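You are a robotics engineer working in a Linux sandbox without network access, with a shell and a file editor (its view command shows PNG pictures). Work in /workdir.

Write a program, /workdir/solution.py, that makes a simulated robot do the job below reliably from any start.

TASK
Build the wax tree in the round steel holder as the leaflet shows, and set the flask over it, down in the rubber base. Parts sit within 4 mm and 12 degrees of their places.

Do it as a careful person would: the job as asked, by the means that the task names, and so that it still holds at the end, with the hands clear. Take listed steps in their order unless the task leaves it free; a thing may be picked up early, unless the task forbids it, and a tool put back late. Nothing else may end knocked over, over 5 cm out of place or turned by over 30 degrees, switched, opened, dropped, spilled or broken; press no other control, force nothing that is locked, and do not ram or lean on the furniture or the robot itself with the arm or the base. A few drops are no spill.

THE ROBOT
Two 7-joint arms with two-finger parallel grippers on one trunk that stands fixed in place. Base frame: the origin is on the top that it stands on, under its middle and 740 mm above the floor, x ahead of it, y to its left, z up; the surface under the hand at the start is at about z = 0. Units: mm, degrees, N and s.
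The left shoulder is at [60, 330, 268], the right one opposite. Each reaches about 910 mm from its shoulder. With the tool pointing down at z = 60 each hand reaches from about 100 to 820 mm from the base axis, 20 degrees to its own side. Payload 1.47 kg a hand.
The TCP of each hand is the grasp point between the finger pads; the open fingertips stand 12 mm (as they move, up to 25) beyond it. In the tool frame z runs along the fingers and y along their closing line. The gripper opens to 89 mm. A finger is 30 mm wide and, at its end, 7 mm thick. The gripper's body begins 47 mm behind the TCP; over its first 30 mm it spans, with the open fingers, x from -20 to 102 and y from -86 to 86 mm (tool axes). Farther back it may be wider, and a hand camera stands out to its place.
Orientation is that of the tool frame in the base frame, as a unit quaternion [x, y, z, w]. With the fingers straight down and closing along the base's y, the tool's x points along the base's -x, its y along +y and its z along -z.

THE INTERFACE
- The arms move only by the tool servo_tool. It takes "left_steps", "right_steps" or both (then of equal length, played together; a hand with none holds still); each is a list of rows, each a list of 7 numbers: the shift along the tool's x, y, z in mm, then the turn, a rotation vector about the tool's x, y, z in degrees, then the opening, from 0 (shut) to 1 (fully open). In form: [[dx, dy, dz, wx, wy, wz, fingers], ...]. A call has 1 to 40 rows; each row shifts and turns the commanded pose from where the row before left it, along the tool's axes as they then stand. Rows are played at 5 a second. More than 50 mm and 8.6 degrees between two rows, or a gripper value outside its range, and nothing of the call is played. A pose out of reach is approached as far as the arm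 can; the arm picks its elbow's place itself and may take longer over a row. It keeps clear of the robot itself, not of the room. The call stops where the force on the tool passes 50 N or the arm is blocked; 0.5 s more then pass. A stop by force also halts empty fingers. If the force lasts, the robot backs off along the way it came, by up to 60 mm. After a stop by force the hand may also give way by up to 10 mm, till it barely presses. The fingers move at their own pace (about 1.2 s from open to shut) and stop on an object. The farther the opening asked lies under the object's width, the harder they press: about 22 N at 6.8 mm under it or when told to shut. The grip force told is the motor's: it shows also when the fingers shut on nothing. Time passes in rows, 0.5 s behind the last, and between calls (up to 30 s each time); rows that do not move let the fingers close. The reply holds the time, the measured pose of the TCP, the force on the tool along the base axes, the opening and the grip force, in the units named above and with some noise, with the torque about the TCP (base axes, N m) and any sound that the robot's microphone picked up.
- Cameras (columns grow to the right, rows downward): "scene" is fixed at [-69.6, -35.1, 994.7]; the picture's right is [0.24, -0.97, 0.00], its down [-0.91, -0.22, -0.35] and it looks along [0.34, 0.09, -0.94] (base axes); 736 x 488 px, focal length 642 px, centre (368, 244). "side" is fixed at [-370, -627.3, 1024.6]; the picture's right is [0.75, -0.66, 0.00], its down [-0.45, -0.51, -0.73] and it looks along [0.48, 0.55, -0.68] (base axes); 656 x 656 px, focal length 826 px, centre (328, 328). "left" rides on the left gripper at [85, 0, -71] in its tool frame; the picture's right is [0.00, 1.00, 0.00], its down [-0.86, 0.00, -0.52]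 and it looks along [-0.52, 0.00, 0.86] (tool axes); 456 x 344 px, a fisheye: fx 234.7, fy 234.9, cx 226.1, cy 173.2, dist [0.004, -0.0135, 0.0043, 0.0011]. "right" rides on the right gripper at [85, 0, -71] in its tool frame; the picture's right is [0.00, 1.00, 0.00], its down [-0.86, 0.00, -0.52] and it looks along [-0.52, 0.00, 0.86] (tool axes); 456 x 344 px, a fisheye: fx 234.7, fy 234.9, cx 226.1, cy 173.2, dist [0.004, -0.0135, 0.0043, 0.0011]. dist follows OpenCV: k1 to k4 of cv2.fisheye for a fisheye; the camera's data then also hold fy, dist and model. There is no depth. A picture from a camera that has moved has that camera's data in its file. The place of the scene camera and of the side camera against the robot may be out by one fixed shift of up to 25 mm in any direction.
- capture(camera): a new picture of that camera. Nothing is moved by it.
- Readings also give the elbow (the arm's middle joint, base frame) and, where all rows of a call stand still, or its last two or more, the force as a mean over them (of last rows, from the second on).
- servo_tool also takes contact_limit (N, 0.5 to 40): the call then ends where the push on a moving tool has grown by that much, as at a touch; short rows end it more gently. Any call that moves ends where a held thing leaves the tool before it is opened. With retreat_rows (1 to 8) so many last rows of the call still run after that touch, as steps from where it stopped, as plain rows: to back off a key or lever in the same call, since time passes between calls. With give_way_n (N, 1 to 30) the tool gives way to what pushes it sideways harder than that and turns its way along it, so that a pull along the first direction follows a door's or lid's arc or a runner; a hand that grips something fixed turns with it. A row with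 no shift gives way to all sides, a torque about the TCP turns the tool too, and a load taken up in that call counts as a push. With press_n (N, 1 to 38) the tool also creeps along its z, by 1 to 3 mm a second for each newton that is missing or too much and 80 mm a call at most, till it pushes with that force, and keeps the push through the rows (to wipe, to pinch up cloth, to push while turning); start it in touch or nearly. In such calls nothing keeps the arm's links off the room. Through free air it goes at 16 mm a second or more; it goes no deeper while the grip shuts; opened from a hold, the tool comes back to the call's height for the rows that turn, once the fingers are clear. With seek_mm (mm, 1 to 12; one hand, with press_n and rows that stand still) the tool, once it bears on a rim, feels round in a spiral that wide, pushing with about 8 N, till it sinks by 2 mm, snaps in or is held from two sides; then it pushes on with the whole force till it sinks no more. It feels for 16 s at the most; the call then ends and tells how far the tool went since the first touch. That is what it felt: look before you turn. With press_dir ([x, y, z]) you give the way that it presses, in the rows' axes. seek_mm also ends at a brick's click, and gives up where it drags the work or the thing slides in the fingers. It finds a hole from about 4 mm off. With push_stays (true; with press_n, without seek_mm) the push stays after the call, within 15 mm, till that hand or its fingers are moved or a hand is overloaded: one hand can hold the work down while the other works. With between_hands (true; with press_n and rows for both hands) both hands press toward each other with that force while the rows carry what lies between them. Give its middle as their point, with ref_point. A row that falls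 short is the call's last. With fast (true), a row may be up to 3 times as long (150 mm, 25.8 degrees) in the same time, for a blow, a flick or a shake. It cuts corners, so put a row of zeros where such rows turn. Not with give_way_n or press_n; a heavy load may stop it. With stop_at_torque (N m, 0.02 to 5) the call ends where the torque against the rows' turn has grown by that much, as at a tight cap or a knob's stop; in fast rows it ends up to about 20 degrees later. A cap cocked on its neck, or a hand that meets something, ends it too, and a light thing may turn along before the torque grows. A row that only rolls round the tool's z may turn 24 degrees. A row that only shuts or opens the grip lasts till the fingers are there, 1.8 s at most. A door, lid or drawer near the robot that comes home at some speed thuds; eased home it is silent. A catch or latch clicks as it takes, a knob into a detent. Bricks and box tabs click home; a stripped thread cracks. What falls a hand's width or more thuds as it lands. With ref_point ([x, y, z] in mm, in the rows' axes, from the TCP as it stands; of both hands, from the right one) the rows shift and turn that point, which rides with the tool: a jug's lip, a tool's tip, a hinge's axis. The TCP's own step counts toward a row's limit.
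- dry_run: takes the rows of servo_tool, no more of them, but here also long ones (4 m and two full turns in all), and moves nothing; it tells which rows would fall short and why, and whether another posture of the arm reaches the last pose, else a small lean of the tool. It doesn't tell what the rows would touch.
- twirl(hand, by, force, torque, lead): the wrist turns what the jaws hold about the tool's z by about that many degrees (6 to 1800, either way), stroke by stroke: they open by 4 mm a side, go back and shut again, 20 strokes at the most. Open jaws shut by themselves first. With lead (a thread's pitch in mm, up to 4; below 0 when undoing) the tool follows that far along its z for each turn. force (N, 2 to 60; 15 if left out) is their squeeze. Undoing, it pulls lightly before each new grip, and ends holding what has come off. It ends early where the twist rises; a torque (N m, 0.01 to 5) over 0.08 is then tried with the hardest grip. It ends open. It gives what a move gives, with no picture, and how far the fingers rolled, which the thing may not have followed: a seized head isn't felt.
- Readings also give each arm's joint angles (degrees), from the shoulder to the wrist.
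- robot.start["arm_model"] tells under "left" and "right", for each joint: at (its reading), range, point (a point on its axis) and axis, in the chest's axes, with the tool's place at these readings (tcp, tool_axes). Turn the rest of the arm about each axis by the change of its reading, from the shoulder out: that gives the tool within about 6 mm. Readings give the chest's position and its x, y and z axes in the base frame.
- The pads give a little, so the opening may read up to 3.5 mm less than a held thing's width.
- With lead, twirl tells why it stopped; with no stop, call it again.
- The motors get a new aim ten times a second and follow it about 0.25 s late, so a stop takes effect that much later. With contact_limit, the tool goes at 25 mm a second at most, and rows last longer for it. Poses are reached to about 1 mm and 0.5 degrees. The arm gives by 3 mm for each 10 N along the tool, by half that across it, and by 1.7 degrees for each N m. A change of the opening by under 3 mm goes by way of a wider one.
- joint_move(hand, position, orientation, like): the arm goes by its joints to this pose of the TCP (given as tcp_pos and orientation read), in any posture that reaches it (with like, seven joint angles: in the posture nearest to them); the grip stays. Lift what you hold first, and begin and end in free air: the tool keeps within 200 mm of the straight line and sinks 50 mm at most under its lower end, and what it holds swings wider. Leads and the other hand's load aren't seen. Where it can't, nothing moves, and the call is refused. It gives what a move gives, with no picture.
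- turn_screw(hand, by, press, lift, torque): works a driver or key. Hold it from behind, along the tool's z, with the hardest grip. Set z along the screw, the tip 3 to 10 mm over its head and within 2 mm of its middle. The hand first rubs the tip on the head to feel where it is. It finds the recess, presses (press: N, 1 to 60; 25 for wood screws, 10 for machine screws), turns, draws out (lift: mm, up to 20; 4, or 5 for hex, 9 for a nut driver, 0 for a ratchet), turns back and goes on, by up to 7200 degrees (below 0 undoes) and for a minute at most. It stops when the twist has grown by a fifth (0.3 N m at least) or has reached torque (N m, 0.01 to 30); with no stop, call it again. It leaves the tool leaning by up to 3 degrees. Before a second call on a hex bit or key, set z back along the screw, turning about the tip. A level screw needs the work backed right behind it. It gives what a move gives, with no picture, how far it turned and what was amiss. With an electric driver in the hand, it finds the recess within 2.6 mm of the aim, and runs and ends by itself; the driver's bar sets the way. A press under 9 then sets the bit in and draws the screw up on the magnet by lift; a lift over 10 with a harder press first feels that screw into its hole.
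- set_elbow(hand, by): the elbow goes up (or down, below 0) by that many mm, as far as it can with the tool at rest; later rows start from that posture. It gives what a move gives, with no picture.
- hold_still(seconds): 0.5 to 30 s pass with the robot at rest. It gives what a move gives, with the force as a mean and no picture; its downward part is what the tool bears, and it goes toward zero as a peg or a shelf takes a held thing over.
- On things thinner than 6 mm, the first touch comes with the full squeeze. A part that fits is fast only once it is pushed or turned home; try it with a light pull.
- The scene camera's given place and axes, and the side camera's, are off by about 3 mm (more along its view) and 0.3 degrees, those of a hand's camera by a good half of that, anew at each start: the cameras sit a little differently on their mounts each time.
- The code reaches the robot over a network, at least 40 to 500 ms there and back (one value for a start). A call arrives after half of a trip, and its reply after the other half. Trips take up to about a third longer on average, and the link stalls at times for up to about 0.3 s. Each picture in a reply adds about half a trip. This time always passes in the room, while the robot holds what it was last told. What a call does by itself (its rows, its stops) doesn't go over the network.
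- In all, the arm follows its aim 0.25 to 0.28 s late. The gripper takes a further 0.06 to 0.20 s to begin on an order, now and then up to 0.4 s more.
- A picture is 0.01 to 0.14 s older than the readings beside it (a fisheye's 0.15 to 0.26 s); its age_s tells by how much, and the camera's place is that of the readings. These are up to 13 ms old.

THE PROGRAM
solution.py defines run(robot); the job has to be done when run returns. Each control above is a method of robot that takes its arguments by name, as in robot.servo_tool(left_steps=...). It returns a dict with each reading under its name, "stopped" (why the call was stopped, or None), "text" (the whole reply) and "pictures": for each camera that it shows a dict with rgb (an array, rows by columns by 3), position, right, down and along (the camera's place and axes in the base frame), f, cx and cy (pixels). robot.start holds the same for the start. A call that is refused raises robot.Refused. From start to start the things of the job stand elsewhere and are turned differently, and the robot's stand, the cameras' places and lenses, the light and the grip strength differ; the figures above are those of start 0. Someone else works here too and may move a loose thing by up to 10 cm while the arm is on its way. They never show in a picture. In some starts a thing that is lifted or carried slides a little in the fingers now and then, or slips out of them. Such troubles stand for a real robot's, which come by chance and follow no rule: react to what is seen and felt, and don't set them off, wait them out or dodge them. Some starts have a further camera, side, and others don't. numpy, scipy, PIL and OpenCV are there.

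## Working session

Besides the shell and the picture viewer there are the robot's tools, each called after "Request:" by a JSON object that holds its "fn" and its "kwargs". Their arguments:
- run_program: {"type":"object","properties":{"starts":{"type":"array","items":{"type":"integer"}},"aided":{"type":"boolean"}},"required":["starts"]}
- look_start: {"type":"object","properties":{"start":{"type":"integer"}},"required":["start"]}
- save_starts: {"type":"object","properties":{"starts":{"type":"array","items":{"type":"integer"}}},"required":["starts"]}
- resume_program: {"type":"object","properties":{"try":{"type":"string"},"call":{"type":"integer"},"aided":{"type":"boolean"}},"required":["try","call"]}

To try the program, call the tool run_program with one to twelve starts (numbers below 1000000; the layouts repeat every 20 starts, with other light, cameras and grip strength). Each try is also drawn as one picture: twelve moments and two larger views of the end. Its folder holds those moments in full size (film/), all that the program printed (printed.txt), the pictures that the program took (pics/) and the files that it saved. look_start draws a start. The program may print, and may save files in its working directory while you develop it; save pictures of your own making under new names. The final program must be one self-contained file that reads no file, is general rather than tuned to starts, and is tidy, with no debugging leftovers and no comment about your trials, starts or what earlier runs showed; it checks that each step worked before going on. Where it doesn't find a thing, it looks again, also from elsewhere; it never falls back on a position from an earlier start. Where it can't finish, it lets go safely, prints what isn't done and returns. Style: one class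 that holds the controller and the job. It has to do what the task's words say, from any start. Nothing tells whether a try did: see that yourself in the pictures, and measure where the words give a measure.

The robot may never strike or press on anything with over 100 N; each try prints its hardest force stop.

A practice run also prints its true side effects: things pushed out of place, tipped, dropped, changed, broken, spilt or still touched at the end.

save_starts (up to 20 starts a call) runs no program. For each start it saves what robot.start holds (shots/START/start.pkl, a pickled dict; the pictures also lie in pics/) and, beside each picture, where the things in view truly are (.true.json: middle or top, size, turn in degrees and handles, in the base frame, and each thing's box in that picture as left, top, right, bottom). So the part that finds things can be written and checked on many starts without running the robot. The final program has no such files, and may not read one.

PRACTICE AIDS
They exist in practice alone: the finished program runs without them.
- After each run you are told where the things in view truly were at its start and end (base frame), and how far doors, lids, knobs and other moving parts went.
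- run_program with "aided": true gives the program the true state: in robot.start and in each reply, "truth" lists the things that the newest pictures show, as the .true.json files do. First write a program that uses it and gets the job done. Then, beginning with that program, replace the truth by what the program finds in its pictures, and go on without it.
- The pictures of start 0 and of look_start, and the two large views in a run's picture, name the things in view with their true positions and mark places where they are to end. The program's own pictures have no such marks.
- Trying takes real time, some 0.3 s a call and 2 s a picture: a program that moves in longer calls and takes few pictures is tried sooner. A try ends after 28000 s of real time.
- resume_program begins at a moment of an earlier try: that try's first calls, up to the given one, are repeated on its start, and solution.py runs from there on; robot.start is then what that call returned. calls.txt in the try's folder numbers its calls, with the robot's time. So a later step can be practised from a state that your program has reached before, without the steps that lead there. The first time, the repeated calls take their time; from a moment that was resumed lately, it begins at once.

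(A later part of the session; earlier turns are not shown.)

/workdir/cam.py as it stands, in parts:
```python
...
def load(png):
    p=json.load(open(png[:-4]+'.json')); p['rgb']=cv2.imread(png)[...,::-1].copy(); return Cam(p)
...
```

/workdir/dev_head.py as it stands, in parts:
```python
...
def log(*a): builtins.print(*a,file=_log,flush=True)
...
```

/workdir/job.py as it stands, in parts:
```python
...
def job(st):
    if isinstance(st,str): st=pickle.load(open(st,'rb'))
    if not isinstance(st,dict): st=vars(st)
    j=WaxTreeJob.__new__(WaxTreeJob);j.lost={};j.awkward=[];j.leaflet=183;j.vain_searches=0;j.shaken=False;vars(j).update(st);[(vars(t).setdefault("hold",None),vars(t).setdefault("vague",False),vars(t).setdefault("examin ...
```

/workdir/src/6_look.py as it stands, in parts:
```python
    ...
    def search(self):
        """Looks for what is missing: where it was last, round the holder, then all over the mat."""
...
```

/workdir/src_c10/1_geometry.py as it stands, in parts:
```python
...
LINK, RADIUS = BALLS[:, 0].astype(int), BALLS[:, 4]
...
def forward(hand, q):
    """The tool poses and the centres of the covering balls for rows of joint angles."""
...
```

```bash
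cd /workdir; cat src/7_plan.py src/8_handle.py
```

```text
    # ------------------------------------------------------------ choosing grips

    def place_of(self, seat):
        """Where a part's foot belongs, on its support as that now stands."""
        way = seat.yaw + self.bearing(seat.on) if seat.radius else 0
        return self.tree[seat.on].T[:3, 3] + rz(way) @ [seat.radius, 0, seat.height]

    def yaw_error(self, seat, T):
        return 0 if seat.yaw is None else wrap(heading(T[:, 0]) - seat.yaw, SHAPES[seat.kind].period)

    def seat_goals(self, seat):
        """The poses in which a part may go into its seat. The heart can be turned afterwards."""
        step = {"runner": 72, "flask": 18, "long trunk": 18}.get(seat.kind, 180 if seat.radius else 30)
        poses = [pose(rz((seat.yaw or 0) + yaw), self.place_of(seat)) for yaw in range(0, 360, step)]
        return [new_goal(T, 90 * (abs(self.yaw_error(seat, T)) > 1), EXACT if seat.radius else FAIR,
                         seat.depth, seat, OVER_TREE if seat.kind == "flask" else 55) for T in poses]

    def rack_goals(self, thing):
        """Poses well down in the free holes of the rack, where a ring can be gripped anew from above."""
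        room, goals = self.room_without(thing), []
        room = cKDTree(room[room[:, 2] > 15.5, :2])
        for hole in self.holes if thing.kind in RINGS else ():
            free = room.query(hole[:2])[0]
            cost = 0.15 * norm(hole - [330, 100, 0]) + 4 * max(0, 28 - free) + max(0, 150 - norm(hole))
            if free > 17:
                goals += [new_goal(pose(rz(yaw), hole - 5.2 * Z), cost, FAIR, 5.2) for yaw in range(0, 360, 30)]
        return goals

    def table_goals(self, thing):
        """Poses just over free spots of the mat, from where the thing is easily taken up again."""
        model, room = SHAPES[thing.kind], self.room_without(thing)
        spots = np.stack(np.meshgrid(np.arange(190.0, 500, 15), np.arange(-300.0, 420, 15), [0]), -1)
        spots = spots.reshape(-1, 3)
        free = cKDTree(room[:, :2]).query(spots[:, :2])[0] - model.size
        cost = 0.2 * norm(spots - MAT_MIDDLE, axis=1) + 3 * np.maximum(0, 45 - free)
        cost[(free < 15) | (norm(spots - self.holder, axis=1) < 85 + model.size)] = np.inf
        leans = [0] * (thing.kind not in RINGS)
        leans += [LYING[thing.kind], -LYING[thing.kind]] if thing.kind in LYING else []
        goals, known = [], {}
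        attitudes = [rx(lean) for lean in leans] + [DOWN @ thing.T[:3, :3]] * (thing.hold is not None)
        for _ in range(5):
            k = cost.argmin()
            for (n, R), yaw in itertools.product(enumerate(attitudes), range(0, 360, 30) if cost[k] < np.inf else ()):
                T = self.resting(thing.kind, rz(yaw) @ R, spots[k])
                extra = 900 if n == len(leans) else leans[n] and self.righting_cost(thing.kind, T, room, known)
                extra += 200 * any(alike(T, A, 30, 25) for A in self.awkward)
                goals.append(new_goal(shifted(T, 3 * Z), cost[k] + extra))
            cost[norm(spots - spots[k], axis=1) < 90] = np.inf
        return goals

    def righting_cost(self, kind, T, room, known):
        """How hard it is to grip a lying part so that it can be set upright."""
        holds = [grasp for grasp in HOLDS[kind] if grasp.grade == FAIR and grasp.cost == 30
                 and grasp.grip[2, 2] < 0 and T[2, :3] @ grasp.grip[2, :3] < 0]
        ways = [self.access(hand, T @ inv(grasp.grip), grasp.opening, room, 55, known)
                for grasp in holds for hand in HANDS]
        return min((way.cost for way in ways if way), default=500)

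    def goal_sets(self, part, seat):
        """Where a part may go, the most useful places first."""
        if part.kind == seat.kind and all(stray is part for stray in self.strays(seat)):
            yield self.seat_goals(seat)
        yield self.rack_goals(part)
        yield self.table_goals(part)

    @staticmethod
    def way_out(T):
        """The steepest direction along the pads."""
        way = Z - T[:3, 1] * T[2, 1]
        return way / norm(way)

    def tightness(self, T, opening, room, rise):
        """What the lack of room costs when the hand comes down to T; infinite where it would touch."""
        boxes, way = hand_boxes(opening), self.way_out(T)
        spare = np.where(np.arange(len(boxes)) < 4, 0, 2.5)
        if (self.hand_gaps(T, boxes, room) <= spare).any():
            return np.inf
        gap = min((self.hand_gaps(shifted(T, up * way), boxes, room) - spare).min()
                  for up in (3, *range(15, rise, 20)))
        gap = min(gap, self.hand_gaps(shifted(T, rise * way), hand_boxes(LOOKING), room).min() - 4)
        return 12 * max(0, 3.5 - gap) ** 2 if gap > 0.3 else np.inf

    def access(self, hand, T, opening, room, rise, known):
        """The postures at and above a tool pose, with their cost; `known` keeps earlier answers."""
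        key = (opening, rise, (T.round(2) + 0).tobytes())
        if key not in known:
            known[key] = self.tightness(T, opening, room, rise)
        if (hand, key) not in known:
            known[hand, key] = self.approach(hand, T, opening, rise, known[key]) if known[key] < np.inf else None
        return known[hand, key]

    def approach(self, hand, T, opening, rise, extra):
        """Close to its own foot the arm hovers a little behind the pose. Poses that have failed are shunned."""
        failures = [F for by, F in self.failed if by == hand and alike(F, T, 30, 181)]
        repeats = sum(alike(F, T, 12, 15) for F in failures)
        extra += 30 * len(failures) + 100 * repeats + 80 * (rise < 55)
        found = list(zip(*self.postures(hand, T, opening)))[:20:4] if repeats < 2 else ()
        for back, (q, cost) in itertools.product((0, 24), found):
            above = self.posture_near(hand, shifted(T, (rise - 0.7 * back) * self.way_out(T) - back * T[:3, 2]), q)
            gap = 0 if above is None else self.arm_gaps(hand, above, PARKED, LOOKING)[0]
            if gap > 0:
                return SimpleNamespace(at=q, above=above, rise=rise, cost=cost + extra + back + 2 * max(0, 20 - gap))
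        return None

    def best_goal(self, hand, grasp, grip, goals, known):
        """The cheapest goal for a part that is held so, as (cost, goal, access), or None.

        At a socket the camera should be over the runner.
        """
        best = None
        for goal in sorted(goals, key=lambda goal: goal.cost):
            T = goal.T @ inv(grip)
            cost = goal.cost + 150 * (T[:3, 0] @ goal.outward > 0)
            if T[2, 2] < -0.35 and grasp.grade >= goal.grade and (best is None or cost + 50 < best[0]):
                way = self.access(hand, T, grasp.opening, self.room, goal.rise, known)
                if way and (best is None or cost + way.cost < best[0]):
                    best = cost + way.cost, goal, way
        return best

    def plan(self, thing, goals):
        """The cheapest hand and hold that bring a thing to one of the goals, or None."""
        best, lowest, room, tried, known = None, np.inf, self.room_without(thing), {}, {}
        least = min(goal.cost for goal in goals) + 35
        rise = OVER_TREE if thing.kind == "flask" and norm(thing.T[:2, 3] - self.holder[:2]) < 50 else 55
        for grasp, hand in itertools.product(sorted(HOLDS[thing.kind], key=lambda grasp: grasp.cost), HANDS):
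            T = thing.T @ inv(grasp.grip)
            if T[2, 2] > -0.35 or abs(T[2, 1]) > 0.6 or grasp.cost + 35 + least > lowest or all(
                    grasp.grade < goal.grade or goal.T[2, :3] @ grasp.grip[2, :3] > -0.35 for goal in goals):
                continue
            way = self.access(hand, T, grasp.opening, room, rise, tried)
            if not way and grasp.grade == ROUGH:
                way = self.access(hand, T, grasp.opening, room, 35, tried)
            if way and grasp.cost + way.cost + least < lowest:
                placing = self.best_goal(hand, grasp, grasp.grip, goals, known)
                if placing and grasp.cost + way.cost + placing[0] < lowest:
                    lowest = grasp.cost + way.cost + placing[0]
                    best = SimpleNamespace(thing=thing, hand=hand, hold=grasp, way=way, goal=placing[1], cost=lowest)
        return best

    def plan_turn(self, part, goal):
        """The cheapest hand and hold that turn a part in its seat without a change of posture, or None."""
        room, known, moves = self.room_without(part), {}, []
        for grasp, hand in itertools.product(HOLDS[part.kind], HANDS):
            start, end = part.T @ inv(grasp.grip), goal @ inv(grasp.grip)
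            way = start[2, 2] < -0.99 and self.access(hand, start, grasp.opening, room, 55, known)
            if way:
                roll = wrap(heading(part.T[:, 0]) - heading(goal[:, 0])) * MIRROR[hand][1, 1]
                q = self.posture_near(hand, end, way.at + roll * np.eye(7)[6])
                if q is not None and abs(q[6]) < 165:
                    cost = way.cost + 40 * self.is_parked(hand) + 0.3 * abs(q[6])
                    moves.append(SimpleNamespace(thing=part, hand=hand, hold=grasp, way=way, cost=cost))
        return min(moves, key=lambda move: move.cost, default=None)


    def plan_drag(self, thing):
        """Where a fingertip can be set on a lying part to draw it into the open, or None."""
        room, skin, known, moves = self.room_without(thing), skin_of(thing), {}, []
        others = cKDTree(room[room[:, 2] > skin[:, 2].min() + 1.5, :2])
        top = np.array([*middle_of(thing)[:2], skin[:, 2].max()])
        for way in rz(np.arange(0, 360, 20)) @ X:
            free = [others.query((skin + far * way)[:, :2])[0].min() for far in (0, 4, 10, 20, 30, DRAG)]
            if min(free) > min(free[0], 2) - 0.5:
                cost = 0.2 * norm(top + DRAG * way - MAT_MIDDLE) - min(free[-1], 50)
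                moves.append((cost + self.random.uniform(0, 6), DRAG * way))
        for _, shift in sorted(moves, key=lambda move: move[0])[:4]:
            options = []
            for hand, yaw, tilt in itertools.product(HANDS, range(0, 360, 30), (0, 30, -30, 50, -50)):
                touch = hold(inv(thing.T) @ pose(rz(yaw), top), tilt, 0, 0, 0, BY_EDGES, ROUGH)
                T = thing.T @ inv(touch.grip)
                ways = [self.access(hand, shifted(T, by), 0, room, 35, known) for by in (0, shift)]
                if all(ways) and abs(ways[0].at - ways[1].at).max() < 30:
                    options.append(SimpleNamespace(thing=thing, hand=hand, hold=touch, way=ways[0], shift=shift,
                                                   cost=ways[0].cost + ways[1].cost))
            if options:
                return min(options, key=lambda option: option.cost)
        return None
    # ------------------------------------------------------------ handling

    def check_reach(self, hand, T):
        """Asks the robot whether it would follow a straight move."""
        reply = self.robot.dry_run(**{hand + "_steps": self.rows(hand, self.aim[hand], T, 10)})
        if "fall short" in reply["text"]:
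            self.failed.append((hand, T))
            raise Setback(f"the {hand} arm cannot reach down there")

    def rise(self, hand, by=55):
        T = self.aim[hand]
        self.slide(hand, shifted(T, by * self.way_out(T)), step=10)

    def close_on(self, move):
        """Comes down on a thing from above it, and grips it."""
        hand, thing, grasp = move.hand, move.thing, move.hold
        T = thing.T @ inv(grasp.grip)
        way = self.way_out(T)
        if self.tightness(T, grasp.opening, self.room_without(thing), move.way.rise) == np.inf:
            raise Setback(f"there is no room to grip the {thing.kind}")
        self.check_reach(hand, T)
        self.set_jaws(hand, grasp.opening, still=0)
        touched = self.steer(hand, shifted(T, 20 * way), grasp.contact) or self.slide(
            hand, shifted(self.aim[hand], (T[2, 3] - self.tool(hand)[2, 3]) * way), step=3, contact_limit=3)
        if self.tool(hand)[2, 3] - T[2, 3] < (2 if touched else 3):
            if touched:
                self.rise(hand, 0.5)
            self.set_jaws(hand, 0)
            if abs(self.opening(hand) - grasp.width) < 2:
                off = inv(self.tool(hand)) @ thing.T - grasp.grip
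                return shifted(grasp.grip, off[:3, 3] * [1, 0, 1])
        self.failed.append((hand, T))
        thing.views, thing.examined, thing.score = [], False, 0
        self.withdraw(hand, grasp, move.way.rise)
        raise Setback(f"the {thing.kind} was not gripped")

    def hover(self, move):
        """Brings the empty hand over a thing, and looks."""
        if self.jaws[move.hand] != LOOKING:
            self.set_jaws(move.hand, LOOKING, still=0)
        self.travel(move.hand, move.way.above, [move.way.at])
        return self.look(move.hand)

    def withdraw(self, hand, grasp, by=55):
        self.set_jaws(hand, grasp.opening)
        self.rise(hand, by)
        self.set_jaws(hand, LOOKING, still=0)

    @staticmethod
    def is_unclear(thing):
        """Whether a thing should be looked at from several sides before it is gripped."""
        return not thing.examined and (thing.leans or thing.score < (0.8 if thing.T[2, 2] < 0.7 else 0.55))

    def sight(self, move):
        """Brings the empty hand over a loose thing and makes sure that it still lies there."""
        thing = move.thing
        before, view = thing.T, self.hover(move)
        self.take_stock([view], middle_of(thing), 130)
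        if not self.sightings(thing, [view]):
            self.failed.append((move.hand, thing.T @ inv(move.hold.grip)))
            raise Setback(f"the {thing.kind} is hidden from the hand")
        if all(thing is not t for t in self.things) or not alike(before, thing.T, 8, 15) or self.is_unclear(thing):
            raise Setback(f"the {thing.kind} has moved")

    def drag(self, move):
        """Draws a lying part into the open with the tips of the shut fingers."""
        hand, thing = move.hand, move.thing
        self.sight(move)
        T = thing.T @ inv(move.hold.grip)
        self.check_reach(hand, T)
        self.set_jaws(hand, 0)
        if not self.steer(hand, shifted(T, 10 * Z), move.hold.contact):
            self.slide(hand, shifted(T, -6 * Z), step=1.5, contact_limit=1.5)
            self.press(hand, 2, move.shift)
        self.withdraw(hand, move.hold)
        self.give_up(thing)

    def pick(self, move):
        hand, thing = move.hand, move.thing
        self.sight(move)
        load = new_thing(thing.kind, self.close_on(move))
        load.hold, load.width, load.setbacks = move.hold, self.opening(hand), 0
        load.unsure = move.goal.depth > 0 and move.hold.slack != BY_SHAFT and thing.kind != "flask"
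        self.load[hand] = load
        self.awkward += [thing.T] * (move.goal.depth == 0)
        self.forget(thing)
        self.survey_room()
        self.rise(hand, move.way.rise)
        self.check_held(hand)

    def holds(self, hand):
        return self.opening(hand) > 1

    def check_held(self, hand):
        load = self.load[hand]
        if not self.holds(hand):
            raise Setback(f"the {load.kind} slipped out")
        if abs(self.opening(hand) - load.width) > 2.5 and load.setbacks < HOPELESS:
            load.setbacks = HOPELESS
            raise Setback(f"the {load.kind} has turned in the fingers")

    def foot(self, hand):
        return (self.tool(hand) @ self.load[hand].T)[:3, 3]

    def let_go(self, hand):
        load = self.load[hand]
        thing = new_thing(load.kind, self.tool(hand) @ load.T)
        self.load[hand] = None
        self.things.append(thing)
        self.withdraw(hand, load.hold)
        return thing

    def deliver(self, hand, seat):
        """Takes the held part to its seat or, where that cannot be, to the rack or a free spot."""
        load = self.load[hand]
        hopeful = seat and load.setbacks < HOPELESS
        if hopeful and load.unsure:
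            self.show(hand)
        for goals in self.goal_sets(load, seat) if hopeful else [self.table_goals(load)]:
            best = self.best_goal(hand, load.hold, load.T, goals, {})
            if best:
                _, goal, way = best
                self.travel(hand, way.above, [way.at])
                self.check_held(hand)
                return self.insert(hand, goal) if goal.depth else self.set_down(hand, goal)
        raise Setback(f"there is no place for the {load.kind}")

    def set_down(self, hand, goal):
        T = shifted(goal.T @ inv(self.load[hand].T), -6 * Z)
        self.check_reach(hand, T)
        if not self.slide(hand, shifted(T, 16 * Z), step=10, contact_limit=3):
            self.slide(hand, T, step=2, contact_limit=2.5)
        self.check_held(hand)
        self.leave_loose(hand, goal)

    def leave_loose(self, hand, goal):
        thing = self.let_go(hand)
        thing.T = self.resting(thing.kind, goal.T[:3, :3], middle_of(thing))
        self.take_stock([self.look(hand)], middle_of(thing), 60)

    def insert(self, hand, goal):
        """Puts the held part into a hole of the rack or into its seat, and lets go."""
        load, seat, view = self.load[hand], goal.seat, self.look(hand)
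        self.check_grip(hand, view)
        if not seat:
            goal.T = shifted(goal.T, self.follow_rack(goal.T[:3, 3], view))
        elif load.kind not in ROUND:
            if self.refit(seat.on, view) < 0.36 and self.tree[seat.on].kind == "runner" and not load.setbacks:
                self.shaken = True
                raise Setback(f"the {seat.on} does not stand as it did")
            goal.T = pose(goal.T[:3, :3], self.place_of(seat))
        self.check_reach(hand, goal.T @ inv(load.T))
        if not (self.socket_in(hand, goal) if seat and seat.radius else self.press_in(hand, goal)):
            load.unsure, self.shaken = load.kind not in ROUND, bool(seat) and load.setbacks > 0
            self.holes = [hole for hole in self.holes if norm((hole - goal.T[:3, 3])[:2]) > 5]
            self.rise(hand, goal.rise)
            raise Setback(f"the {load.kind} did not go in")
        if not seat:
            return self.leave_loose(hand, goal)
        self.tree[seat.name] = part = self.let_go(hand)
        part.fixed, part.T = True, pose(rz(heading(part.T[:, 0])), self.place_of(seat))
        self.inspect(hand, seat)

    def press_in(self, hand, goal):
        """Feels for the mouth of a hole and pushes the part home; tells whether it got there.

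        A part that sticks on the way in is worked down. So is one that lands on a rim which cannot give way.
        """
        load = self.load[hand]
        T, foot = goal.T @ inv(load.T), load.T[:3, 3]
        firm = goal.seat and self.tree[goal.seat.on].kind in ROUND

        def left():
            self.check_held(hand)
            return self.foot(hand)[2] - goal.T[2, 3]

        for probe in PROBES:
            self.steer(hand, shifted(T, probe + (goal.depth + 2.5) * Z), foot)
            for force in (3, 5):
                if left() > 1 and (force == 3 or goal.seat or left() < goal.depth - 0.7):
                    self.slide(hand, shifted(self.aim[hand], -(left() + 0.5 + 0.3 * force) * Z),
                               step=0.2 * force, contact_limit=force)
            if goal.seat and 1 < left() < goal.depth + (3 if firm else -0.7):
                self.press(hand, 9, 0 * X, seek_mm=3)
            if left() < (6 if load.kind == "flask" else 2):
                return left() > -3.5 and norm((self.foot(hand) - goal.T[:3, 3])[:2]) < 7
            if left() > goal.depth + 3:
                return False
            self.slide(hand, shifted(self.aim[hand], (goal.depth + 2.5 - left()) * Z), step=3)
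        return False

    def socket_in(self, hand, goal):
        """Lowers a ring into its socket, and turns the runner to its bearing with it.

        The runner is too light to be felt: a stem that lands on the rim tips it instead. On the
        outer rim that brings the hole under the stem, so the aim is a little outside the middle.
        """
        load, seat = self.load[hand], goal.seat
        T, foot, runner = goal.T @ inv(load.T), load.T[:3, 3], self.tree[seat.on]
        for outside in (0.7, 1.5, 0):
            if self.steer(hand, shifted(T, outside * goal.outward + (seat.depth + 1.5) * Z), foot):
                return False
            self.slide(hand, shifted(self.aim[hand], (goal.T[2, 3] + 3 - self.foot(hand)[2]) * Z), step=1)
            if self.stance(seat.on, self.look(hand))[0] < 4.5:
                break
            self.slide(hand, shifted(self.aim[hand], (seat.depth - 1) * Z), step=1)
        else:
            return False
        self.follow(seat.on, pose(rz(heading(runner.T[:, 0]) - self.bearing(seat.on)), runner.T[:3, 3]))
        self.slide(hand, shifted(self.aim[hand], self.place_of(seat) + 0.5 * Z - self.foot(hand)), step=1)
        self.check_held(hand)
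        return True

    def bearing(self, name):
        """How far a runner is turned from where the leaflet shows it."""
        return wrap(heading(self.tree[name].T[:, 0]) - 180, 72)

    def inspect(self, hand, seat):
        """Checks that the part stands in its seat, after the hand has left it."""
        view = self.look(hand)
        self.refit(seat.on if seat.radius else seat.name, view)
        if not self.confirm(seat, [view]):
            self.shaken = True
            raise Setback(f"the {seat.name} is not in its place")

    def is_askew(self, seat):
        off = abs(self.yaw_error(seat, self.tree[seat.name].T))
        if seat.radius:
            return off > 6 or (seat.name.endswith("5") and abs(self.bearing(seat.on)) > 2.5)
        return off > (10 if seat.kind == "runner" else 5)

    def square_up(self, seat):
        """Turns a part in its seat; a ring takes its runner along to the right bearing."""
        part = self.tree[seat.name]
        support = self.tree[seat.on]
        R = rz(heading(part.T[:, 0]) - self.yaw_error(seat, part.T))
        place = support.T[:3, 3] + rz(seat.yaw) @ [seat.radius, 0, seat.height]
        move = self.plan_turn(part, pose(R, place))
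        if move is None:
            raise Setback(f"the {seat.name} cannot be turned")
        hand = move.hand
        self.refit(seat.on if seat.radius else seat.name, self.hover(move))
        grip = self.close_on(move)
        self.slide(hand, shifted(pose(R, place) @ inv(grip), 0.3 * Z), step=2, contact_limit=8)
        turned = self.tool(hand) @ grip
        self.withdraw(hand, move.hold)
        if seat.radius:
            self.follow(seat.on, pose(rz(heading(support.T[:, 0]) - self.bearing(seat.on)), support.T[:3, 3]))
        part.T = pose(rz(heading(turned[:, 0])), self.place_of(seat))
        self.inspect(hand, seat)
```

```bash
cd /workdir; cat src/9_job.py; cat ex34.py; cat lg.py; cat job.py
```

```text
    # ------------------------------------------------------------ the job

    def loose(self, kind=None):
        return [t for t in self.things if not t.fixed and t.kind != "rack" and kind in (None, t.kind)]

    def strays(self, seat):
        """What lies in the holder and has to go first; before the base comes, also what lies against it."""
        return [t for t in self.loose() if t.kind not in ROUND and norm((skin_of(t) - self.holder)[:, :2], axis=1).min()
                < (48 if seat.kind != "base" else 72 if t.T[2, 2] < 0.7 else 62)]

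    def unseat(self):
        """Frees the topmost part to be taken off, since there is work to do under it."""
        part = self.tree.pop(self.top_seats()[-1].name)
        part.fixed, part.score = False, 1

    def choose(self, parts, seat):
        """The move that brings one of the parts furthest towards the seat, or None."""
        parts = sorted(parts, key=lambda part: norm(middle_of(part) - self.holder))
        for sets in itertools.zip_longest(*(self.goal_sets(part, seat) for part in parts), fillvalue=[]):
            moves = []
            for part, goals in zip(parts, sets):
                if goals and not any(move.cost < 170 for move in moves):
                    moves += filter(None, [self.plan(part, goals)])
            if moves:
                return min(moves, key=lambda move: move.cost)
        return None

    def fetch(self, seat):
        """Picks up a part for the seat, or one that first has to be put elsewhere."""
        strays = self.strays(seat)
        parts = strays or self.loose(seat.kind)
        if not strays and any(s.name in self.tree and not s.radius for s in SEATS[SEATS.index(seat):]):
            return self.unseat()
        if not parts:
            self.search()
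            if not self.loose(seat.kind):
                self.vain_searches += 1
                raise Setback(f"no {seat.kind} is to be seen")
            return
        for part in filter(self.is_unclear, parts):
            return self.examine(part)
        if not self.holes and seat.radius:
            self.find_holes()
        move = self.choose([part for part in parts if not part.vague], seat)
        if move:
            for part in filter(lambda part: part.vague, parts):
                part.examined = False
            return self.pick(move)
        if strays and "lower runner" in self.tree:
            return self.unseat()
        part, failed, self.failed = parts[self.random.integers(len(parts))], self.failed, []
        move = part.examined and not failed and part.T[2, 2] < 0.7 and self.plan_drag(part)
        if move:
            return self.drag(move)
        self.examine(part)
        raise Setback(f"there is no way to grip the {part.kind}")

    def advance(self, seat):
        """Takes the next step towards filling a seat; tells whether it is filled."""
        holding = [hand for hand in HANDS if self.load[hand]]
        if holding:
            self.deliver(holding[0], seat)
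        elif seat.name not in self.tree:
            self.fetch(seat)
        elif self.is_askew(seat):
            self.square_up(seat)
        else:
            return True
        return False

    def recover(self):
        """After a setback: notes what has slipped out, checks the tree if that may have suffered, and searches."""
        self.readings = self.robot.hold_still(seconds=0.5)
        for hand, load in self.load.items():
            if load and self.holds(hand):
                load.setbacks += 1
            elif load:
                self.lost[load.kind] = apply(self.tool(hand), middle_of(load)) * [1, 1, 0]
                self.load[hand], self.shaken = None, True
                self.rise(hand, np.clip(SHAPES[load.kind].height + 70 - self.tool(hand)[2, 3], 40, 100))
        if self.shaken:
            self.shaken = False
            if "flask" in self.missing():
                self.search()
            self.review()
            self.search()

    def fill(self, seat):
        """Works on a seat until it is filled, and first on earlier ones that have become empty."""
        trouble, present = f"the {seat.name} would not stay in place", seat
        for _ in range(120):
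            present = next((s for s in SEATS[:SEATS.index(present)] if s.name not in self.tree), present)
            try:
                if self.advance(present):
                    if present is seat:
                        return
                    present = seat
            except Setback as setback:
                trouble = setback
                with contextlib.suppress(Setback):
                    self.recover()
            if self.readings["time_s"] > PATIENCE or self.vain_searches > 2:
                break
        raise Setback(trouble)

    def review(self):
        """Checks the tree from several sides: what is out of its seat is loose again, what has turned is noted."""
        seats = self.top_seats()
        if not seats or any(norm(flask.T[:3, 3] - self.holder) < 50 for flask in self.loose("flask")):
            return
        for hand in filter(self.load.get, HANDS):
            self.park(hand)
        first = self.tree[seats[0].name]
        views = self.look_round(first.T[:3, 3] + 20 * Z, 3, 260 if first.kind == "flask" else 170)
        if not views:
            return
        self.refit(seats[0].name, *views)
        covered_rings = [seat for seat in SEATS if seat.radius and seat not in seats and first.kind != "flask"]
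        for seat in seats + covered_rings:
            part = self.tree.get(seat.name)
            if not part or not self.confirm(seat, views):
                continue
            if seat.kind == "flask":
                T = best_fit("flask", [part.T, shifted(part.T, 12 * Z)], views, FREE)
                if T[2, 3] > part.T[2, 3] + 3 or angle(T[:3, 2], Z) > 3:
                    part.T, part.fixed = T, False
                    del self.tree[seat.name]
            elif seat in seats and seat.kind in (*RINGS, "heart"):
                T = best_fit(part.kind, [part.T], views, ROCKING)
                part.T = pose(rz(heading(T[:, 0])), part.T[:3, 3])

    def build(self, stage):
        for checked in (False, False, True):
            for seat in stage:
                self.fill(seat)
            if checked:
                return
            self.review()
            self.search()
            if all(seat.name in self.tree for seat in SEATS[:SEATS.index(stage[-1]) + 1]) and not any(
                    map(self.is_askew, stage)):
                return

    def empty(self, hand):
        """Puts down what the hand still holds: on a free spot, or else where it is."""
        for _ in range(3):
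            with contextlib.suppress(Setback):
                if self.load[hand]:
                    self.deliver(hand, None)
        if self.load[hand]:
            self.slide(hand, shifted(self.aim[hand], -self.foot(hand)[2] * Z), step=10, contact_limit=2)
            self.let_go(hand)

    def work(self):
        try:
            self.survey()
            for stage in STAGES:
                self.build(stage)
        except Setback as setback:
            print(f"Stopped: {setback}. Not done:", ", ".join(s.name for s in SEATS if s.name not in self.tree))
        for hand in HANDS:
            self.empty(hand)
        for hand in HANDS:
            with contextlib.suppress(Setback):
                self.park(hand)


def run(robot):
    WaxTreeJob(robot).work()

DROP={'signet':0.09,'band':0.09,'heart':0.15,'short trunk':0.15,'long trunk':0.15,'runner':0.0,'base':0.0,'flask':0.0}
_fr=WaxTreeJob.follow_route
def _follow(j,hand,way):
    if not hasattr(j,'_rng'): j._rng=np.random.default_rng(int(abs(j.holder[0])*1000));j._drops=0
    l=j.load[hand]
    if l and way and j.holds(hand) and j._drops<4 and j._rng.random()<DROP[l.kind]:
        k=j._rng.integers(len(way));_fr(j,hand,way[:k]);a=j.joints(hand);f=min(1,j._rng.uniform(0.1,1.3))
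        j.swing(hand,a,a+f*(way[k]-a));w=j.jaws[hand];j._drops+=1
        log('DROP #%d'%j.robot.n,l.kind,apply(j.tool(hand),middle_of(l)),'holder',j.holder[:2])
        j.set_jaws(hand,j.opening(hand)+14,still=3);j.set_jaws(hand,w);way=way[k:]
    return _fr(j,hand,way)
WaxTreeJob.follow_route=_follow
PATIENCE=4000
import sys,re
# lg.py RUN [pattern] [lo hi]: summary of a run's log
run=sys.argv[1];pat=sys.argv[2] if len(sys.argv)>2 and sys.argv[2] else r"^==|SETBACK|CRASH|Error|END|SEARCH|EXAMINE|TURN|-lost|\+new|!dry|missing \['|REVIEW.*False|stopped"
lo,hi=(int(sys.argv[3]),int(sys.argv[4])) if len(sys.argv)>4 else (0,99999)
h='';prev=None;n=0;cur=0
for l in open('/workdir/runs/%s/log.txt'%run):
    m=re.search(r'#(\d+)',l)
    if m: cur=int(m[1])
    if not lo<=cur<=hi or not re.search(pat,l): continue
    l=re.sub(r'stopped \([a-z]* hand\): ','',l.rstrip());l=re.sub(r'; the commanded.*','',l);l=re.sub(r'  +',' ',l)
    if l.startswith('=='): h+=' '+l[3:].split(' #')[0].replace(' ','');continue
    if h: print('=='+h);h=''
    k=re.sub(r'#\d+','',l)
    if k==prev: n+=1;continue
    if n: print('   (x%d)'%(n+1))
    n=0;prev=k;print(l[:220])
if n: print('   (x%d)'%(n+1))
if h: print('=='+h)
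import glob,pickle,sys,time as _t
exec(open('/workdir/data.py').read())
exec(''.join(open(f).read() for f in sorted(glob.glob('/workdir/src/[4-9]_*.py'))))
def job(st):
    if isinstance(st,str): st=pickle.load(open(st,'rb'))
    if not isinstance(st,dict): st=vars(st)
    j=WaxTreeJob.__new__(WaxTreeJob);j.lost={};j.awkward=[];j.leaflet=183;j.vain_searches=0;j.shaken=False;vars(j).update(st);[(vars(t).setdefault("hold",None),vars(t).setdefault("vague",False),vars(t).setdefault("examined",False)) for t in j.things];j.random=np.random.default_rng(0);j.trail={h:[] for h in HANDS};j.furnish(j.holder);return j
```

```bash
cd /workdir; cp -r src src_c11; grep -l "blocked" runs/*/log.txt | head -30; grep -h "blocked" runs/*/log.txt | cut -c1-260 | head -30; sed -n 293,318p src/3_vision.py; cat dev_head.py
```

```text
runs/017_start14/log.txt
runs/019_start5/log.txt
runs/019_start8/log.txt
runs/023_start18/log.txt
runs/023_start3/log.txt
runs/023_start5/log.txt
runs/024_start17/log.txt
runs/027_start17/log.txt
runs/027_start18/log.txt
runs/030_start203/log.txt
   #460 729s joint l [403.7 105.7 338.6] F [ 0.6 -0.9 -0.5] w 23.3 [ 26 -31  -1 136  20  54  20] stopped (left hand): the arm was blocked (forearm on something outside); the commanded pose is now the measured one 
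   #177 368s joint r [-135.4  -83.   726.6] F [ 0.5 -0.5  0.3] w 50.7 [ 21 -33  86  37 -37 123  16] !DEV like [  5 -56  85  68   4  98 -33] stopped (right hand): the arm was blocked (arm near the robot's body); the commanded pose is now the measured one 
   #808 1175s joint l [ -0.6 198.2 146.3] F [ 0.1 -0.9 -0.1] w 88.6 [129 -65 -15 173 -12  81  16] !DEV like [129 -79 -25 175 -19  88  55] stopped (left hand): the arm was blocked (upper arm on something outside); the commanded pose is now the measured one 
   #813 1186s joint l [  5.4 187.7 159.7] F [-0.2 -0.2 -0.3] w 88.6 [126 -64 -17 170 -12  82  17] !DEV like [  0 -12   2 100  33 100 -15] stopped (left hand): the arm was blocked; the commanded pose is now the measured one 
   #309 570s joint l [148.3 143.8 102.4] F [-0.3 -0.4 -0.5] w 23.0 [102 -28   4 172 -42  66 -32] stopped (left hand): the arm was blocked; the commanded pose is now the measured one 
   #330 606s joint l [146.8 155.8  96.4] F [ 0.5 -0.2  0.1] w 23.0 [102 -25   3 170 -39  68 -32] stopped (left hand): the arm was blocked; the commanded pose is now the measured one 
   #332 610s joint l [129.7 141.2  98.3] F [-0.7 -0.1  0.4] w 23.0 [108 -28   4 172 -42  66 -34] stopped (left hand): the arm was blocked; the commanded pose is now the measured one 
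   #334 613s joint l [127.6 139.6  98.2] F [ 0.  -0.3 -0.4] w 23.0 [109 -27   4 172 -42  66 -35] stopped (left hand): the arm was blocked (upper arm on something outside); the commanded pose is now the measured one 
   #336 626s joint l [133.9 135.9 112.9] F [0.1 0.3 0.1] w 23.0 [105 -28   2 169 -38  69 -34] stopped (left hand): the arm was blocked (upper arm on something outside); the commanded pose is now the measured one 
   #375 557s joint l [372.4 101.6 267.4] F [-0.4 -0.8  1. ] w 22.8 [ 25 -38  16 153  -7  38  76] !DEV like [  0 -12   2 100  33 100 -15] stopped (left hand): the arm was blocked (forearm on something outside); the commanded pose is now the measured one 
   #424 619s joint l [357.   91.5 241.3] F [-0.8 -0.6 -0.5] w 22.8 [ 30 -36  16 156 -14  35  84] !DEV like [  0 -12   2 100  33 100 -15] stopped (left hand): the arm was blocked (forearm on something outside); the commanded pose is now the measured one 
   #473 689s joint l [312.7 105.8 192.8] F [-0.3  0.1  0.2] w 22.8 [ 50 -29  10 155 -36  53 127] !DEV like [  0 -12   2 100  33 100 -15] stopped (left hand): the arm was blocked (forearm on something outside); the commanded pose is now the measured one 
   #246 410s joint l [147.9 218.  115.7] F [-0.5 -0.5 -0.1] w 49.8 [ 62 -31  32 167 -12  76 -27] !DEV like [ 82 -27  46 165  -6  72 -25] stopped (left hand): the arm was blocked (upper arm on something outside); the commanded pose is now the measured one 
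  pre ok [ 45. -24.  -9. 146.  75.  42. -94.] stopped (left hand): the arm was blocked; the commanded pose is now the measured one
   #12 56s servo l [351.7 -16.4 289.2] F [ 0.4 -0.5  0.6] w 49.8 L4 stopped in row 2 (left hand): the arm was blocked (forearm on something outside); the commanded pose is now the measured one 
   #13 59s servo l [314.4  14.9 218.8] F [-0.7  0.1 -0.4] w 49.8 L stopped in row 11 (left hand): the arm was blocked (forearm on something outside); the commanded pose is now the measured one 
  jm free ok [  32.  -28.    6.  158.   79.   38. -106.] stopped (left hand): the arm was blocked (forearm on something outside); the commanded pose is now the measured one
  back ok [  40.  -28.    2.  161.   83.   32. -112.] stopped (left hand): the arm was blocked; the commanded pose is now the measured one ok [  1. -12.   1. 100.  33. 100. -15.] 
  pre ok [ 45. -24.  -9. 146.  75.  42. -94.] stopped (left hand): the arm was blocked; the commanded pose is now the measured one
   #15 70s servo l [355.  -16.5 292.8] F [ 0.1 -0.2  0.5] w 29.0 L4 stopped in row 2 (left hand): the arm was blocked (forearm on something outside); the commanded pose is now the measured one 
   #16 71s servo l [351.5 -15.  285.9] F [-0.4 -0.8  0.1] w 29.0 L stopped in row 3 (left hand): the arm was blocked (forearm on something outside); the commanded pose is now the measured one 
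  jm free ok [ 38. -23.  -3. 147.  74.  43. -93.] stopped (left hand): the arm was blocked (forearm on something outside); the commanded pose is now the measured one
  back ok [  41.  -25.   -2.  154.   82.   36. -106.] stopped (left hand): the arm was blocked (forearm on something outside); the commanded pose is now the measured one ok [  2. -12.   1. 100.  33. 100. -15.] 
   #522 845s servo l [174.6 287.   73.3] F [ 0.3 -0.3 -0.3] w 22.8 L stopped in row 6 (left hand): the arm was blocked (forearm on something outside); the commanded pose is now the measured one 
   #523 847s joint l [175.5 284.   76. ] F [-0.3  0.  -0.1] w 22.8 [ -42   33   84  153  -34   92 -158] !DEV like [ -28   21   59  138  -15   95 -119] stopped (left hand): the arm was blocked; the commanded pose is now the measured one 
   #525 850s joint l [176.4 281.7  78.3] F [-0.6 -0.8 -0.6] w 22.8 [ -43   32   85  152  -33   91 -155] !DEV like [ -29   19   58  136  -13   94 -113] stopped (left hand): the arm was blocked (forearm on something outside); the commanded pose is now the measur
   #527 852s joint l [176.7 280.1  79. ] F [-0.5 -0.4 -0.1] w 22.8 [ -43   31   86  152  -32   91 -154] !DEV like [ -27   16   54  133   -8   95 -104] stopped (left hand): the arm was blocked; the commanded pose is now the measured one 
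   #529 855s joint l [177.3 277.9  80.5] F [0.1 0.  1. ] w 22.8 [ -44   31   87  152  -32   91 -153] !DEV like [ -27   15   55  133   -8   94 -103] stopped (left hand): the arm was blocked (forearm on something outside); the commanded pose is now the measured 
   #531 858s joint l [177.9 275.5  82.1] F [0.6 0.5 0.5] w 22.8 [ -45   30   88  152  -31   90 -152] !DEV like [ -28   15   56  133   -8   94 -102] stopped (left hand): the arm was blocked; the commanded pose is now the measured one 
   #613 1161s joint l [213.4 -40.7 334.7] F [ 0.6 -0.1  0.8] w 50.2 [  28  -61   44  158 -122    8  -64] !DEV like [ 14 -74  38 159 -96  15 -49] stopped (left hand): the arm was blocked (forearm on something outside); the commanded pose is now the measured one
    area = cv2.resize(mask.astype(np.float32), None, fx=0.25, fy=0.25, interpolation=cv2.INTER_AREA)
    around = cv2.dilate((area > 0.2).astype(np.float32), np.ones((3, 3)), iterations=3)
    area = cv2.GaussianBlur(area, (0, 0), 0.8)
    size = np.array(area.shape[::-1]) + 2 * search
    window = cv2.warpAffine(colour_map(view, model.colour), np.c_[np.eye(2), search - corner], size)
    both = cv2.matchTemplate(window, area, cv2.TM_CCORR)
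    score = 2 * both / (cv2.matchTemplate(window ** 2, around, cv2.TM_CCORR) + (area ** 2).sum())
    _, best, _, at = cv2.minMaxLoc(score)
    middle = apply(T, model.middle)
    return best, shifted(T, at_height(view, project(view, middle) + at - search, middle[2]) - middle)


def score_of(views, kind, T):
    return np.mean([likeness(view, kind, T)[0] for view in views[:3]])


def likely_poses(kind, place, views, count=8):
    """The poses near a place, out of all attitudes, that look most like a part in several views."""
    model, trials = SHAPES[kind], []
    for lean in np.arange(0, 181, 22.5):
        yaws = np.linspace(0, 360, int(16 * np.sin(np.radians(lean))) + 1, endpoint=False)
        for yaw, spin in itertools.product(yaws, np.arange(0, model.period or 1, 30)):
            T = pose(rz(yaw) @ rx(lean) @ rz(spin), place) @ pose(p=-model.middle)
            scores, poses = zip(*(likeness(view, kind, T, 18) for view in views))
            eyes = np.array([view.camera[:3, 3] for view in views])
            lines = np.array([apply(found, model.middle) for found in poses]) - eyes

import pickle,builtins,traceback,base64,time as _time,copy as _copy
np.set_printoptions(precision=1,suppress=True,linewidth=220)
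_log=open('log.txt','w')
def log(*a): builtins.print(*a,file=_log,flush=True)
class Tap:
    """development only: logs every call and keeps the pictures with the truth"""
    def __init__(s,r): s._r=r;s.Refused=r.Refused;s.start=r.start;s.n=0;s.t=0;s.truth=None;s.extra=None
    def __getattr__(s,name):
        def call(**kw):
            try: o=getattr(s._r,name)(**kw)
            except s.Refused as e: log('   !REFUSED',name,str(e)[:18],kw.get('hand',''),np.round(kw.get('position',0)),np.round(kw.get('like',0),1));raise
            s.n+=1;s.t=o.get('time_s',s.t)
            if name=='capture':
                t=o.get('truth');s.truth=t['things'] if isinstance(t,dict) else t
                pickle.dump(dict(o,truth=s.truth,extra=s.extra() if s.extra else None),open('cap%04d.pkl'%s.n,'wb'))
                log('   #%d capture'%s.n,kw['camera'])
            elif name=='dry_run':
                if 'short' in o['text']: log('   !dry',o['text'][:300])
            elif name!='hold_still':
                h=kw.get('hand') or ('left' if 'left_steps' in kw else 'right')
                snd=[l for l in o['text'].split('\n') if 'sound' in l or 'heard' in l or 'short' in l]
                st=o['stopped'] or '';st='TOUCH' if 'as much as was asked' in st else st[:160]
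                log('   #%d %.0fs %s %s'%(s.n,s.t,name[:5],h[0]),np.array(o[h+'_tcp_pos']),'F',np.array(o[h+'_wrist_force']),'w',o[h+'_gripper_width'],(str(np.array(o[h+'_joint angles']).round().astype(int))+(' !DEV like %s'%np.array(kw['like']).round().astype(int) if abs(np.array(kw['like'])-o[h+'_joint angles']).max()>15 else '')) if name[0]=='j' else 'L%s'%kw.get('contact_limit',''),st,snd or '')
            return o
        return call
def _bare(t):
    return None if t is None else SimpleNamespace(**{**vars(t),'views':[],'examined':False})
def _state(j):
    th=[_bare(t) for t in j.things];ix={id(t):k for k,t in enumerate(j.things)}
    return dict(things=th,tree={n:th[ix[id(t)]] for n,t in j.tree.items() if id(t) in ix},load={h:_bare(l) for h,l in j.load.items()},aim=j.aim,jaws=j.jaws,mount=j.mount,holder=j.holder,holes=j.holes,trail={h:t[-4:] for h,t in j.trail.items()},failed=j.failed,lost=j.lost,awkward=j.awkward,leaflet=j.leaflet,readings={k:v for k,v in j.readings.items() if k not in('pictures','truth')})
def _d(t): return '%s%s y%.0f t%.0f s%.2f%s'%(t.kind,middle_of(t).round(1),heading(t.T[:,0]),angle(t.T[:3,2],Z),t.score,'L'*t.leans)
def _hook(name,before=None,after=None):
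    f=getattr(WaxTreeJob,name)
    def g(j,*a,**k):
        c=before(j,*a) if before else None
        r=f(j,*a,**k)
        if after: after(j,r,c,*a)
        return r
    setattr(WaxTreeJob,name,g)
_adv=WaxTreeJob.advance
def _advance(j,seat):
    pickle.dump(_state(j),open('state%04d.pkl'%j.robot.n,'wb'))
    try: return _adv(j,seat)
    except Setback as e: log('SETBACK #%d'%j.robot.n,seat.name,e);raise
WaxTreeJob.advance=_advance
_hook('fill',lambda j,s:(s.name not in j.tree) and log('== %s #%d %.0fs'%(s.name,j.robot.n,j.robot.t)))
_hook('survey',None,lambda j,r,c:log('SURVEY missing',j.missing(),'\n  '+'\n  '.join(_d(t) for t in j.things)))
_hook('calibrate',lambda j,v:dict(j.mount),lambda j,r,c,v:log('CALIB',r,[(h,(inv(c[h])@j.mount[h])[:3,3].round(2),turn_vector((inv(c[h])@j.mount[h])[:3,:3]).round(2)) for h in HANDS],j.holder))
_hook('pick',lambda j,m:log('PICK #%d'%j.robot.n,m.hand,_d(m.thing),'tilt %.0f cost %.0f'%(angle((m.thing.T@inv(m.hold.grip))[:3,2],-Z),m.way.cost),'hold',m.hold.cost,'seat' if m.goal.seat else 'rack' if m.goal.depth else 'aside'),lambda j,r,c,m:log(' got w %.1f (%.1f)'%(j.load[m.hand].width,m.hold.width),_d(m.thing)))
def _g(j,r,c,h,v):
    l=j.load[h];log(' GAUGE #%d'%j.robot.n,len(v),l.kind,'agree %.2f'%agreement(v,new_thing(l.kind,r)),'dfoot',(r-l.T)[:3,3].round(1),'drot',turn_vector(r[:3,:3]@l.T[:3,:3].T).round(1))
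_hook('gauge',None,_g)
_hook('stance',None,lambda j,r,c,n,*v:log(' LEAN #%d %s %.1f edges %.2f'%(j.robot.n,n,*r)))
_hook('find_holes',None,lambda j,r,c:log('HOLES',*[apply(inv(j.all_of('rack')[0].T),h)[:2].round(1) for h in j.holes]))
_hook('refit',lambda j,n,*v:j.tree[n].T,lambda j,r,c,n,*v:log(' REFIT #%d'%j.robot.n,n,(j.tree[n].T-c)[:2,3].round(1),'yaw %.1f -> %.1f'%(heading(c[:,0]),heading(j.tree[n].T[:,0])),'agree %.2f'%agreement([j.unhidden(u,j.tree[n],j.tree.values()) for u in v],j.tree[n])))
def _i(j,h,g): j._goal=g;log(' INSERT #%d'%j.robot.n,g.seat.name if g.seat else 'rack',h,'yaw %.0f'%heading(g.T[:,0]),'lean %.0f'%angle(j.tool(h)[:3,2],-Z))
_hook('insert',_i)
_hook('set_down',lambda j,h,g:setattr(j,'_goal',g))
_hook('let_go',lambda j,h:log(' LETGO foot',j.foot(h),'off',(j.foot(h)-j._goal.T[:3,3]).round(1) if hasattr(j,'_goal') else ''))
_hook('square_up',lambda j,s:log(' TURN #%d'%j.robot.n,s.name,'%.1f'%j.yaw_error(s,j.tree[s.name].T)))
_hook('search',lambda j,*p:j.missing() and log('SEARCH #%d'%j.robot.n,j.missing(),*p),lambda j,r,c,*p:j.missing() and log(' still missing',j.missing()))
_hook('examine',lambda j,t:log('EXAMINE #%d'%j.robot.n,_d(t)),lambda j,r,c,t:log('  ->',[_d(u) for u in j.things if norm(middle_of(u)-middle_of(t))<30]))
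_hook('follow_rack',None,lambda j,r,c,*a:log(' RACKSHIFT',r))
_hook('confirm',lambda j,s,V:log(' CONFIRM #%d'%j.robot.n,s.name,['%.2f'%likeness(v,s.kind,j.tree[s.name].T,4)[0] for v in V]))
_hook('review',lambda j:set(j.tree),lambda j,r,c:log('REVIEW #%d'%j.robot.n,c==set(j.tree),c-set(j.tree) or '',[(s.name,round(j.yaw_error(s,j.tree[s.name].T))) for s in j.top_seats() if s.yaw is not None]))
def _ts(j,r,c,*a):
    now={id(t) for t in j.things};was={id(t) for t in c}
    if len(was)>2:
        for t in c:
            if id(t) not in now: log(' -lost #%d'%j.robot.n,_d(t))
        for t in j.things:
            if id(t) not in was: log(' +new #%d'%j.robot.n,_d(t))
_hook('take_stock',lambda j,*a:list(j.things),_ts)
_hook('drag',lambda j,m:log('DRAG #%d'%j.robot.n,m.hand,_d(m.thing),m.shift,'tilt %.0f'%angle((m.thing.T@inv(m.hold.grip))[:3,2],-Z)))
_hook('press',None,lambda j,r,c,h,*a:log(' SEEK #%d'%j.robot.n,(j.foot(h)-j._goal.T[:3,3]).round(1) if j.load[h] else '',[l[:150] for l in j.readings['text'].split('\n') if not l.startswith(('left_','right_','chest','time'))][:2]))
STATE=None;UNTIL=None;SHAKEN=True
def run(robot):
    r=Tap(robot)
    if STATE:
        n,st=STATE;st=pickle.loads(base64.b64decode(st));r.n=n
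        r.start=dict(st['readings'],pictures={h:dict(right=X,down=Y,along=Z,position=0*X) for h in HANDS})
    j=WaxTreeJob(r);r.extra=lambda:_state(j)
    if STATE:
        vars(j).update(st);[vars(t).setdefault(k,False) for t in j.things for k in('vague','examined')];j.furnish(j.holder);j.shaken=SHAKEN;j.survey=j.recover
    if UNTIL:
        global STAGES
        full=[len(g) for g in STAGES];STAGES=[g for g in ([x for x in g if any(x is y for y in SEATS[:UNTIL])] for g in STAGES) if g]
    try: j.work()
    except Exception: log('CRASH',traceback.format_exc());builtins.print('CRASH')
    log('END %.0fs #%d'%(r.t,r.n),'cpu %.0f'%_time.process_time())
_hook('unseat',lambda j:log('UNSEAT #%d'%j.robot.n,[s.name for s in SEATS if s.name in j.tree][-1]))
```

```bash
cd /workdir; cat > t80.py <<'E'
exec(open('/workdir/job.py').read())
import re,os
np.set_printoptions(precision=0,suppress=True,linewidth=200)
for run in ['017_start14','023_start18','023_start3','023_start5','024_start17','027_start17','027_start18','030_start203']:
    sts=sorted(glob.glob('runs/%s/state*.pkl'%run))
    try: holder=pickle.load(open(sts[-1],'rb'))['holder']
    except Exception as e: holder=np.zeros(3)
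    print(run,holder)
    for l in open('runs/%s/log.txt'%run):
        if 'blocked' in l and 'forearm' in l:
            m=re.search(r'\[((?:\s*-?\d+\.?){7})\]',l)
            if not m: continue
            q=np.array(m[1].split(),float)
            C=forward('left',q)[1][0]
            print('  ',q,'| max y',[(int(LINK[k]),C[k]-holder*[1,1,0]) for k in np.argsort(-(C[:,1]+RADIUS))[:3]])
E
python t80.py; cat runs/030_start203/printed.txt | tail -5; python lg.py 030_start203 . 600 616
```

```text
017_start14 [337. -70.   0.]
 #601 capture right
 REFIT #601 lower runner [-0.2 0. ] yaw 36.0 -> 35.0 agree 0.58
 CONFIRM #601 signet 3 ['0.94']
== signet4
PICK #601 right signet[136.4 250. 4.2] y-24 t85 s0.94 tilt 36 cost 172 hold 60 aside
 #602 1025s joint r [361.7 -83.8 191.8] F [ 0.9 -0.6 0.2] w 49.5 [ 39 -12 1 135 -3 58 -102]
 #603 1027s joint r [303.7 111.3 123.5] F [0.9 0.4 0.2] w 49.5 [ 48 7 13 133 -2 25 -58]
 !REFUSED joint_move it found no way th right [139. 247. 85.] [ 55.2 24.8 25.8 131.5 0.4 -8.3 -15. ]
 #604 1029s joint r [229.9 190.3 98.8] F [ 0.3 -0.3 0.6] w 49.5 [ 51 16 20 132 -1 8 -36]
 !REFUSED joint_move it found no way th right [139. 247. 85.] [ 55.2 24.8 25.8 131.5 0.4 -8.3 -15. ]
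 #605 1030s joint r [186.7 222. 90.3] F [-0.2 -0.4 1. ] w 49.5 [ 55 20 21 132 3 0 -28]
 !REFUSED joint_move it found no way th right [139. 247. 85.] [ 55.2 24.8 25.8 131.5 0.4 -8.3 -15. ]
 #606 1032s servo r [142.7 246.1 86.3] F [-0.7 0.2 0. ] w 49.5 L
 #608 capture right
 !dry right hand would fall short: row 2, 3 (row 2: the arm would meet the robot's body; short by 9.0 mm and 0.0 degrees; another posture of the arm reaches the last pose)
SETBACK #609 signet 4 the right arm cannot reach down there
PICK #610 left signet[135.9 249.3 4.2] y-23 t85 s0.88 tilt 40 cost 188 hold 30 rack
 #611 1042s joint r [434.3 68.8 221.7] F [-0.4 1.1 0.2] w 49.5 [ 27 6 15 116 21 46 -19]
 #612 1044s joint r [ 424.2 -176.3 440.2] F [-0.2 -0.7 0. ] w 49.5 [ 0 -12 2 100 33 100 -15]
 #613 1046s joint l [207.4 79.6 232.9] F [-0.1 -0.1 -0.5] w 50.0 [ 26 -22 22 135 17 85 -24]
 #614 1047s joint l [128. 230.6 86.1] F [-0.4 0.7 0.8] w 50.0 [ 51 -33 42 170 1 71 -33]
 #616 capture left
 !dry left hand would fall short: row 3, 4, 5, 6 (row 3: the arm would meet the robot's body; short by 9.0 mm and 0.0 degrees; another posture of the arm reaches the last pose)Traceback (most recent call last):
  File "/workdir/t80.py", line 14, in <module>
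    C=forward('left',q)[1][0]
      ~~~~~~~^^^^^^^^^^
  File "<string>", line 126, in forward
IndexError: index 3 is out of bounds for axis 1 with size 3
```

Request:
{"fn": "look_start", "kwargs": {"start": 203}}

```text
time_s: 0.0
left_tcp_pos: [378.4, 100.5, 336.6]
left_orientation: [0.0, 1.0, 0.0, 0.0]
left_wrist_force: [0.6, 0.1, -0.2]
left_moment: [0.0, 0.02, -0.02]
left_gripper_width: 89.0
left_gripper_force: 0.1
left_joint angles: [49.3, -17.1, -11.4, 116.2, -3.4, 80.6, -141.1]
left_elbow: [41.1, 365.8, 561.6]
right_tcp_pos: [411.0, -274.4, 323.6]
right_orientation: [0.0, 1.0, 0.0, 0.0]
right_wrist_force: [0.2, -0.1, -0.2]
right_moment: [-0.03, -0.01, 0.02]
right_gripper_width: 88.9
right_gripper_force: 0.1
right_joint angles: [85.2, -49.0, -50.2, 121.9, -35.5, 93.6, -135.7]
right_elbow: [83.8, -533.8, 486.0]
chest position: [-0.0, 0.1, 268.1]
chest axes: [[1.0, 0.0004, 0.0], [-0.0004, 1.0, 0.0], [0.0, 0.0, 1.0]]
pictures: runs/031_start203/pics/000_scene.png, runs/031_start203/pics/000_right.png, runs/031_start203/pics/000_left.png, runs/031_start203/pics/000_side.png
```

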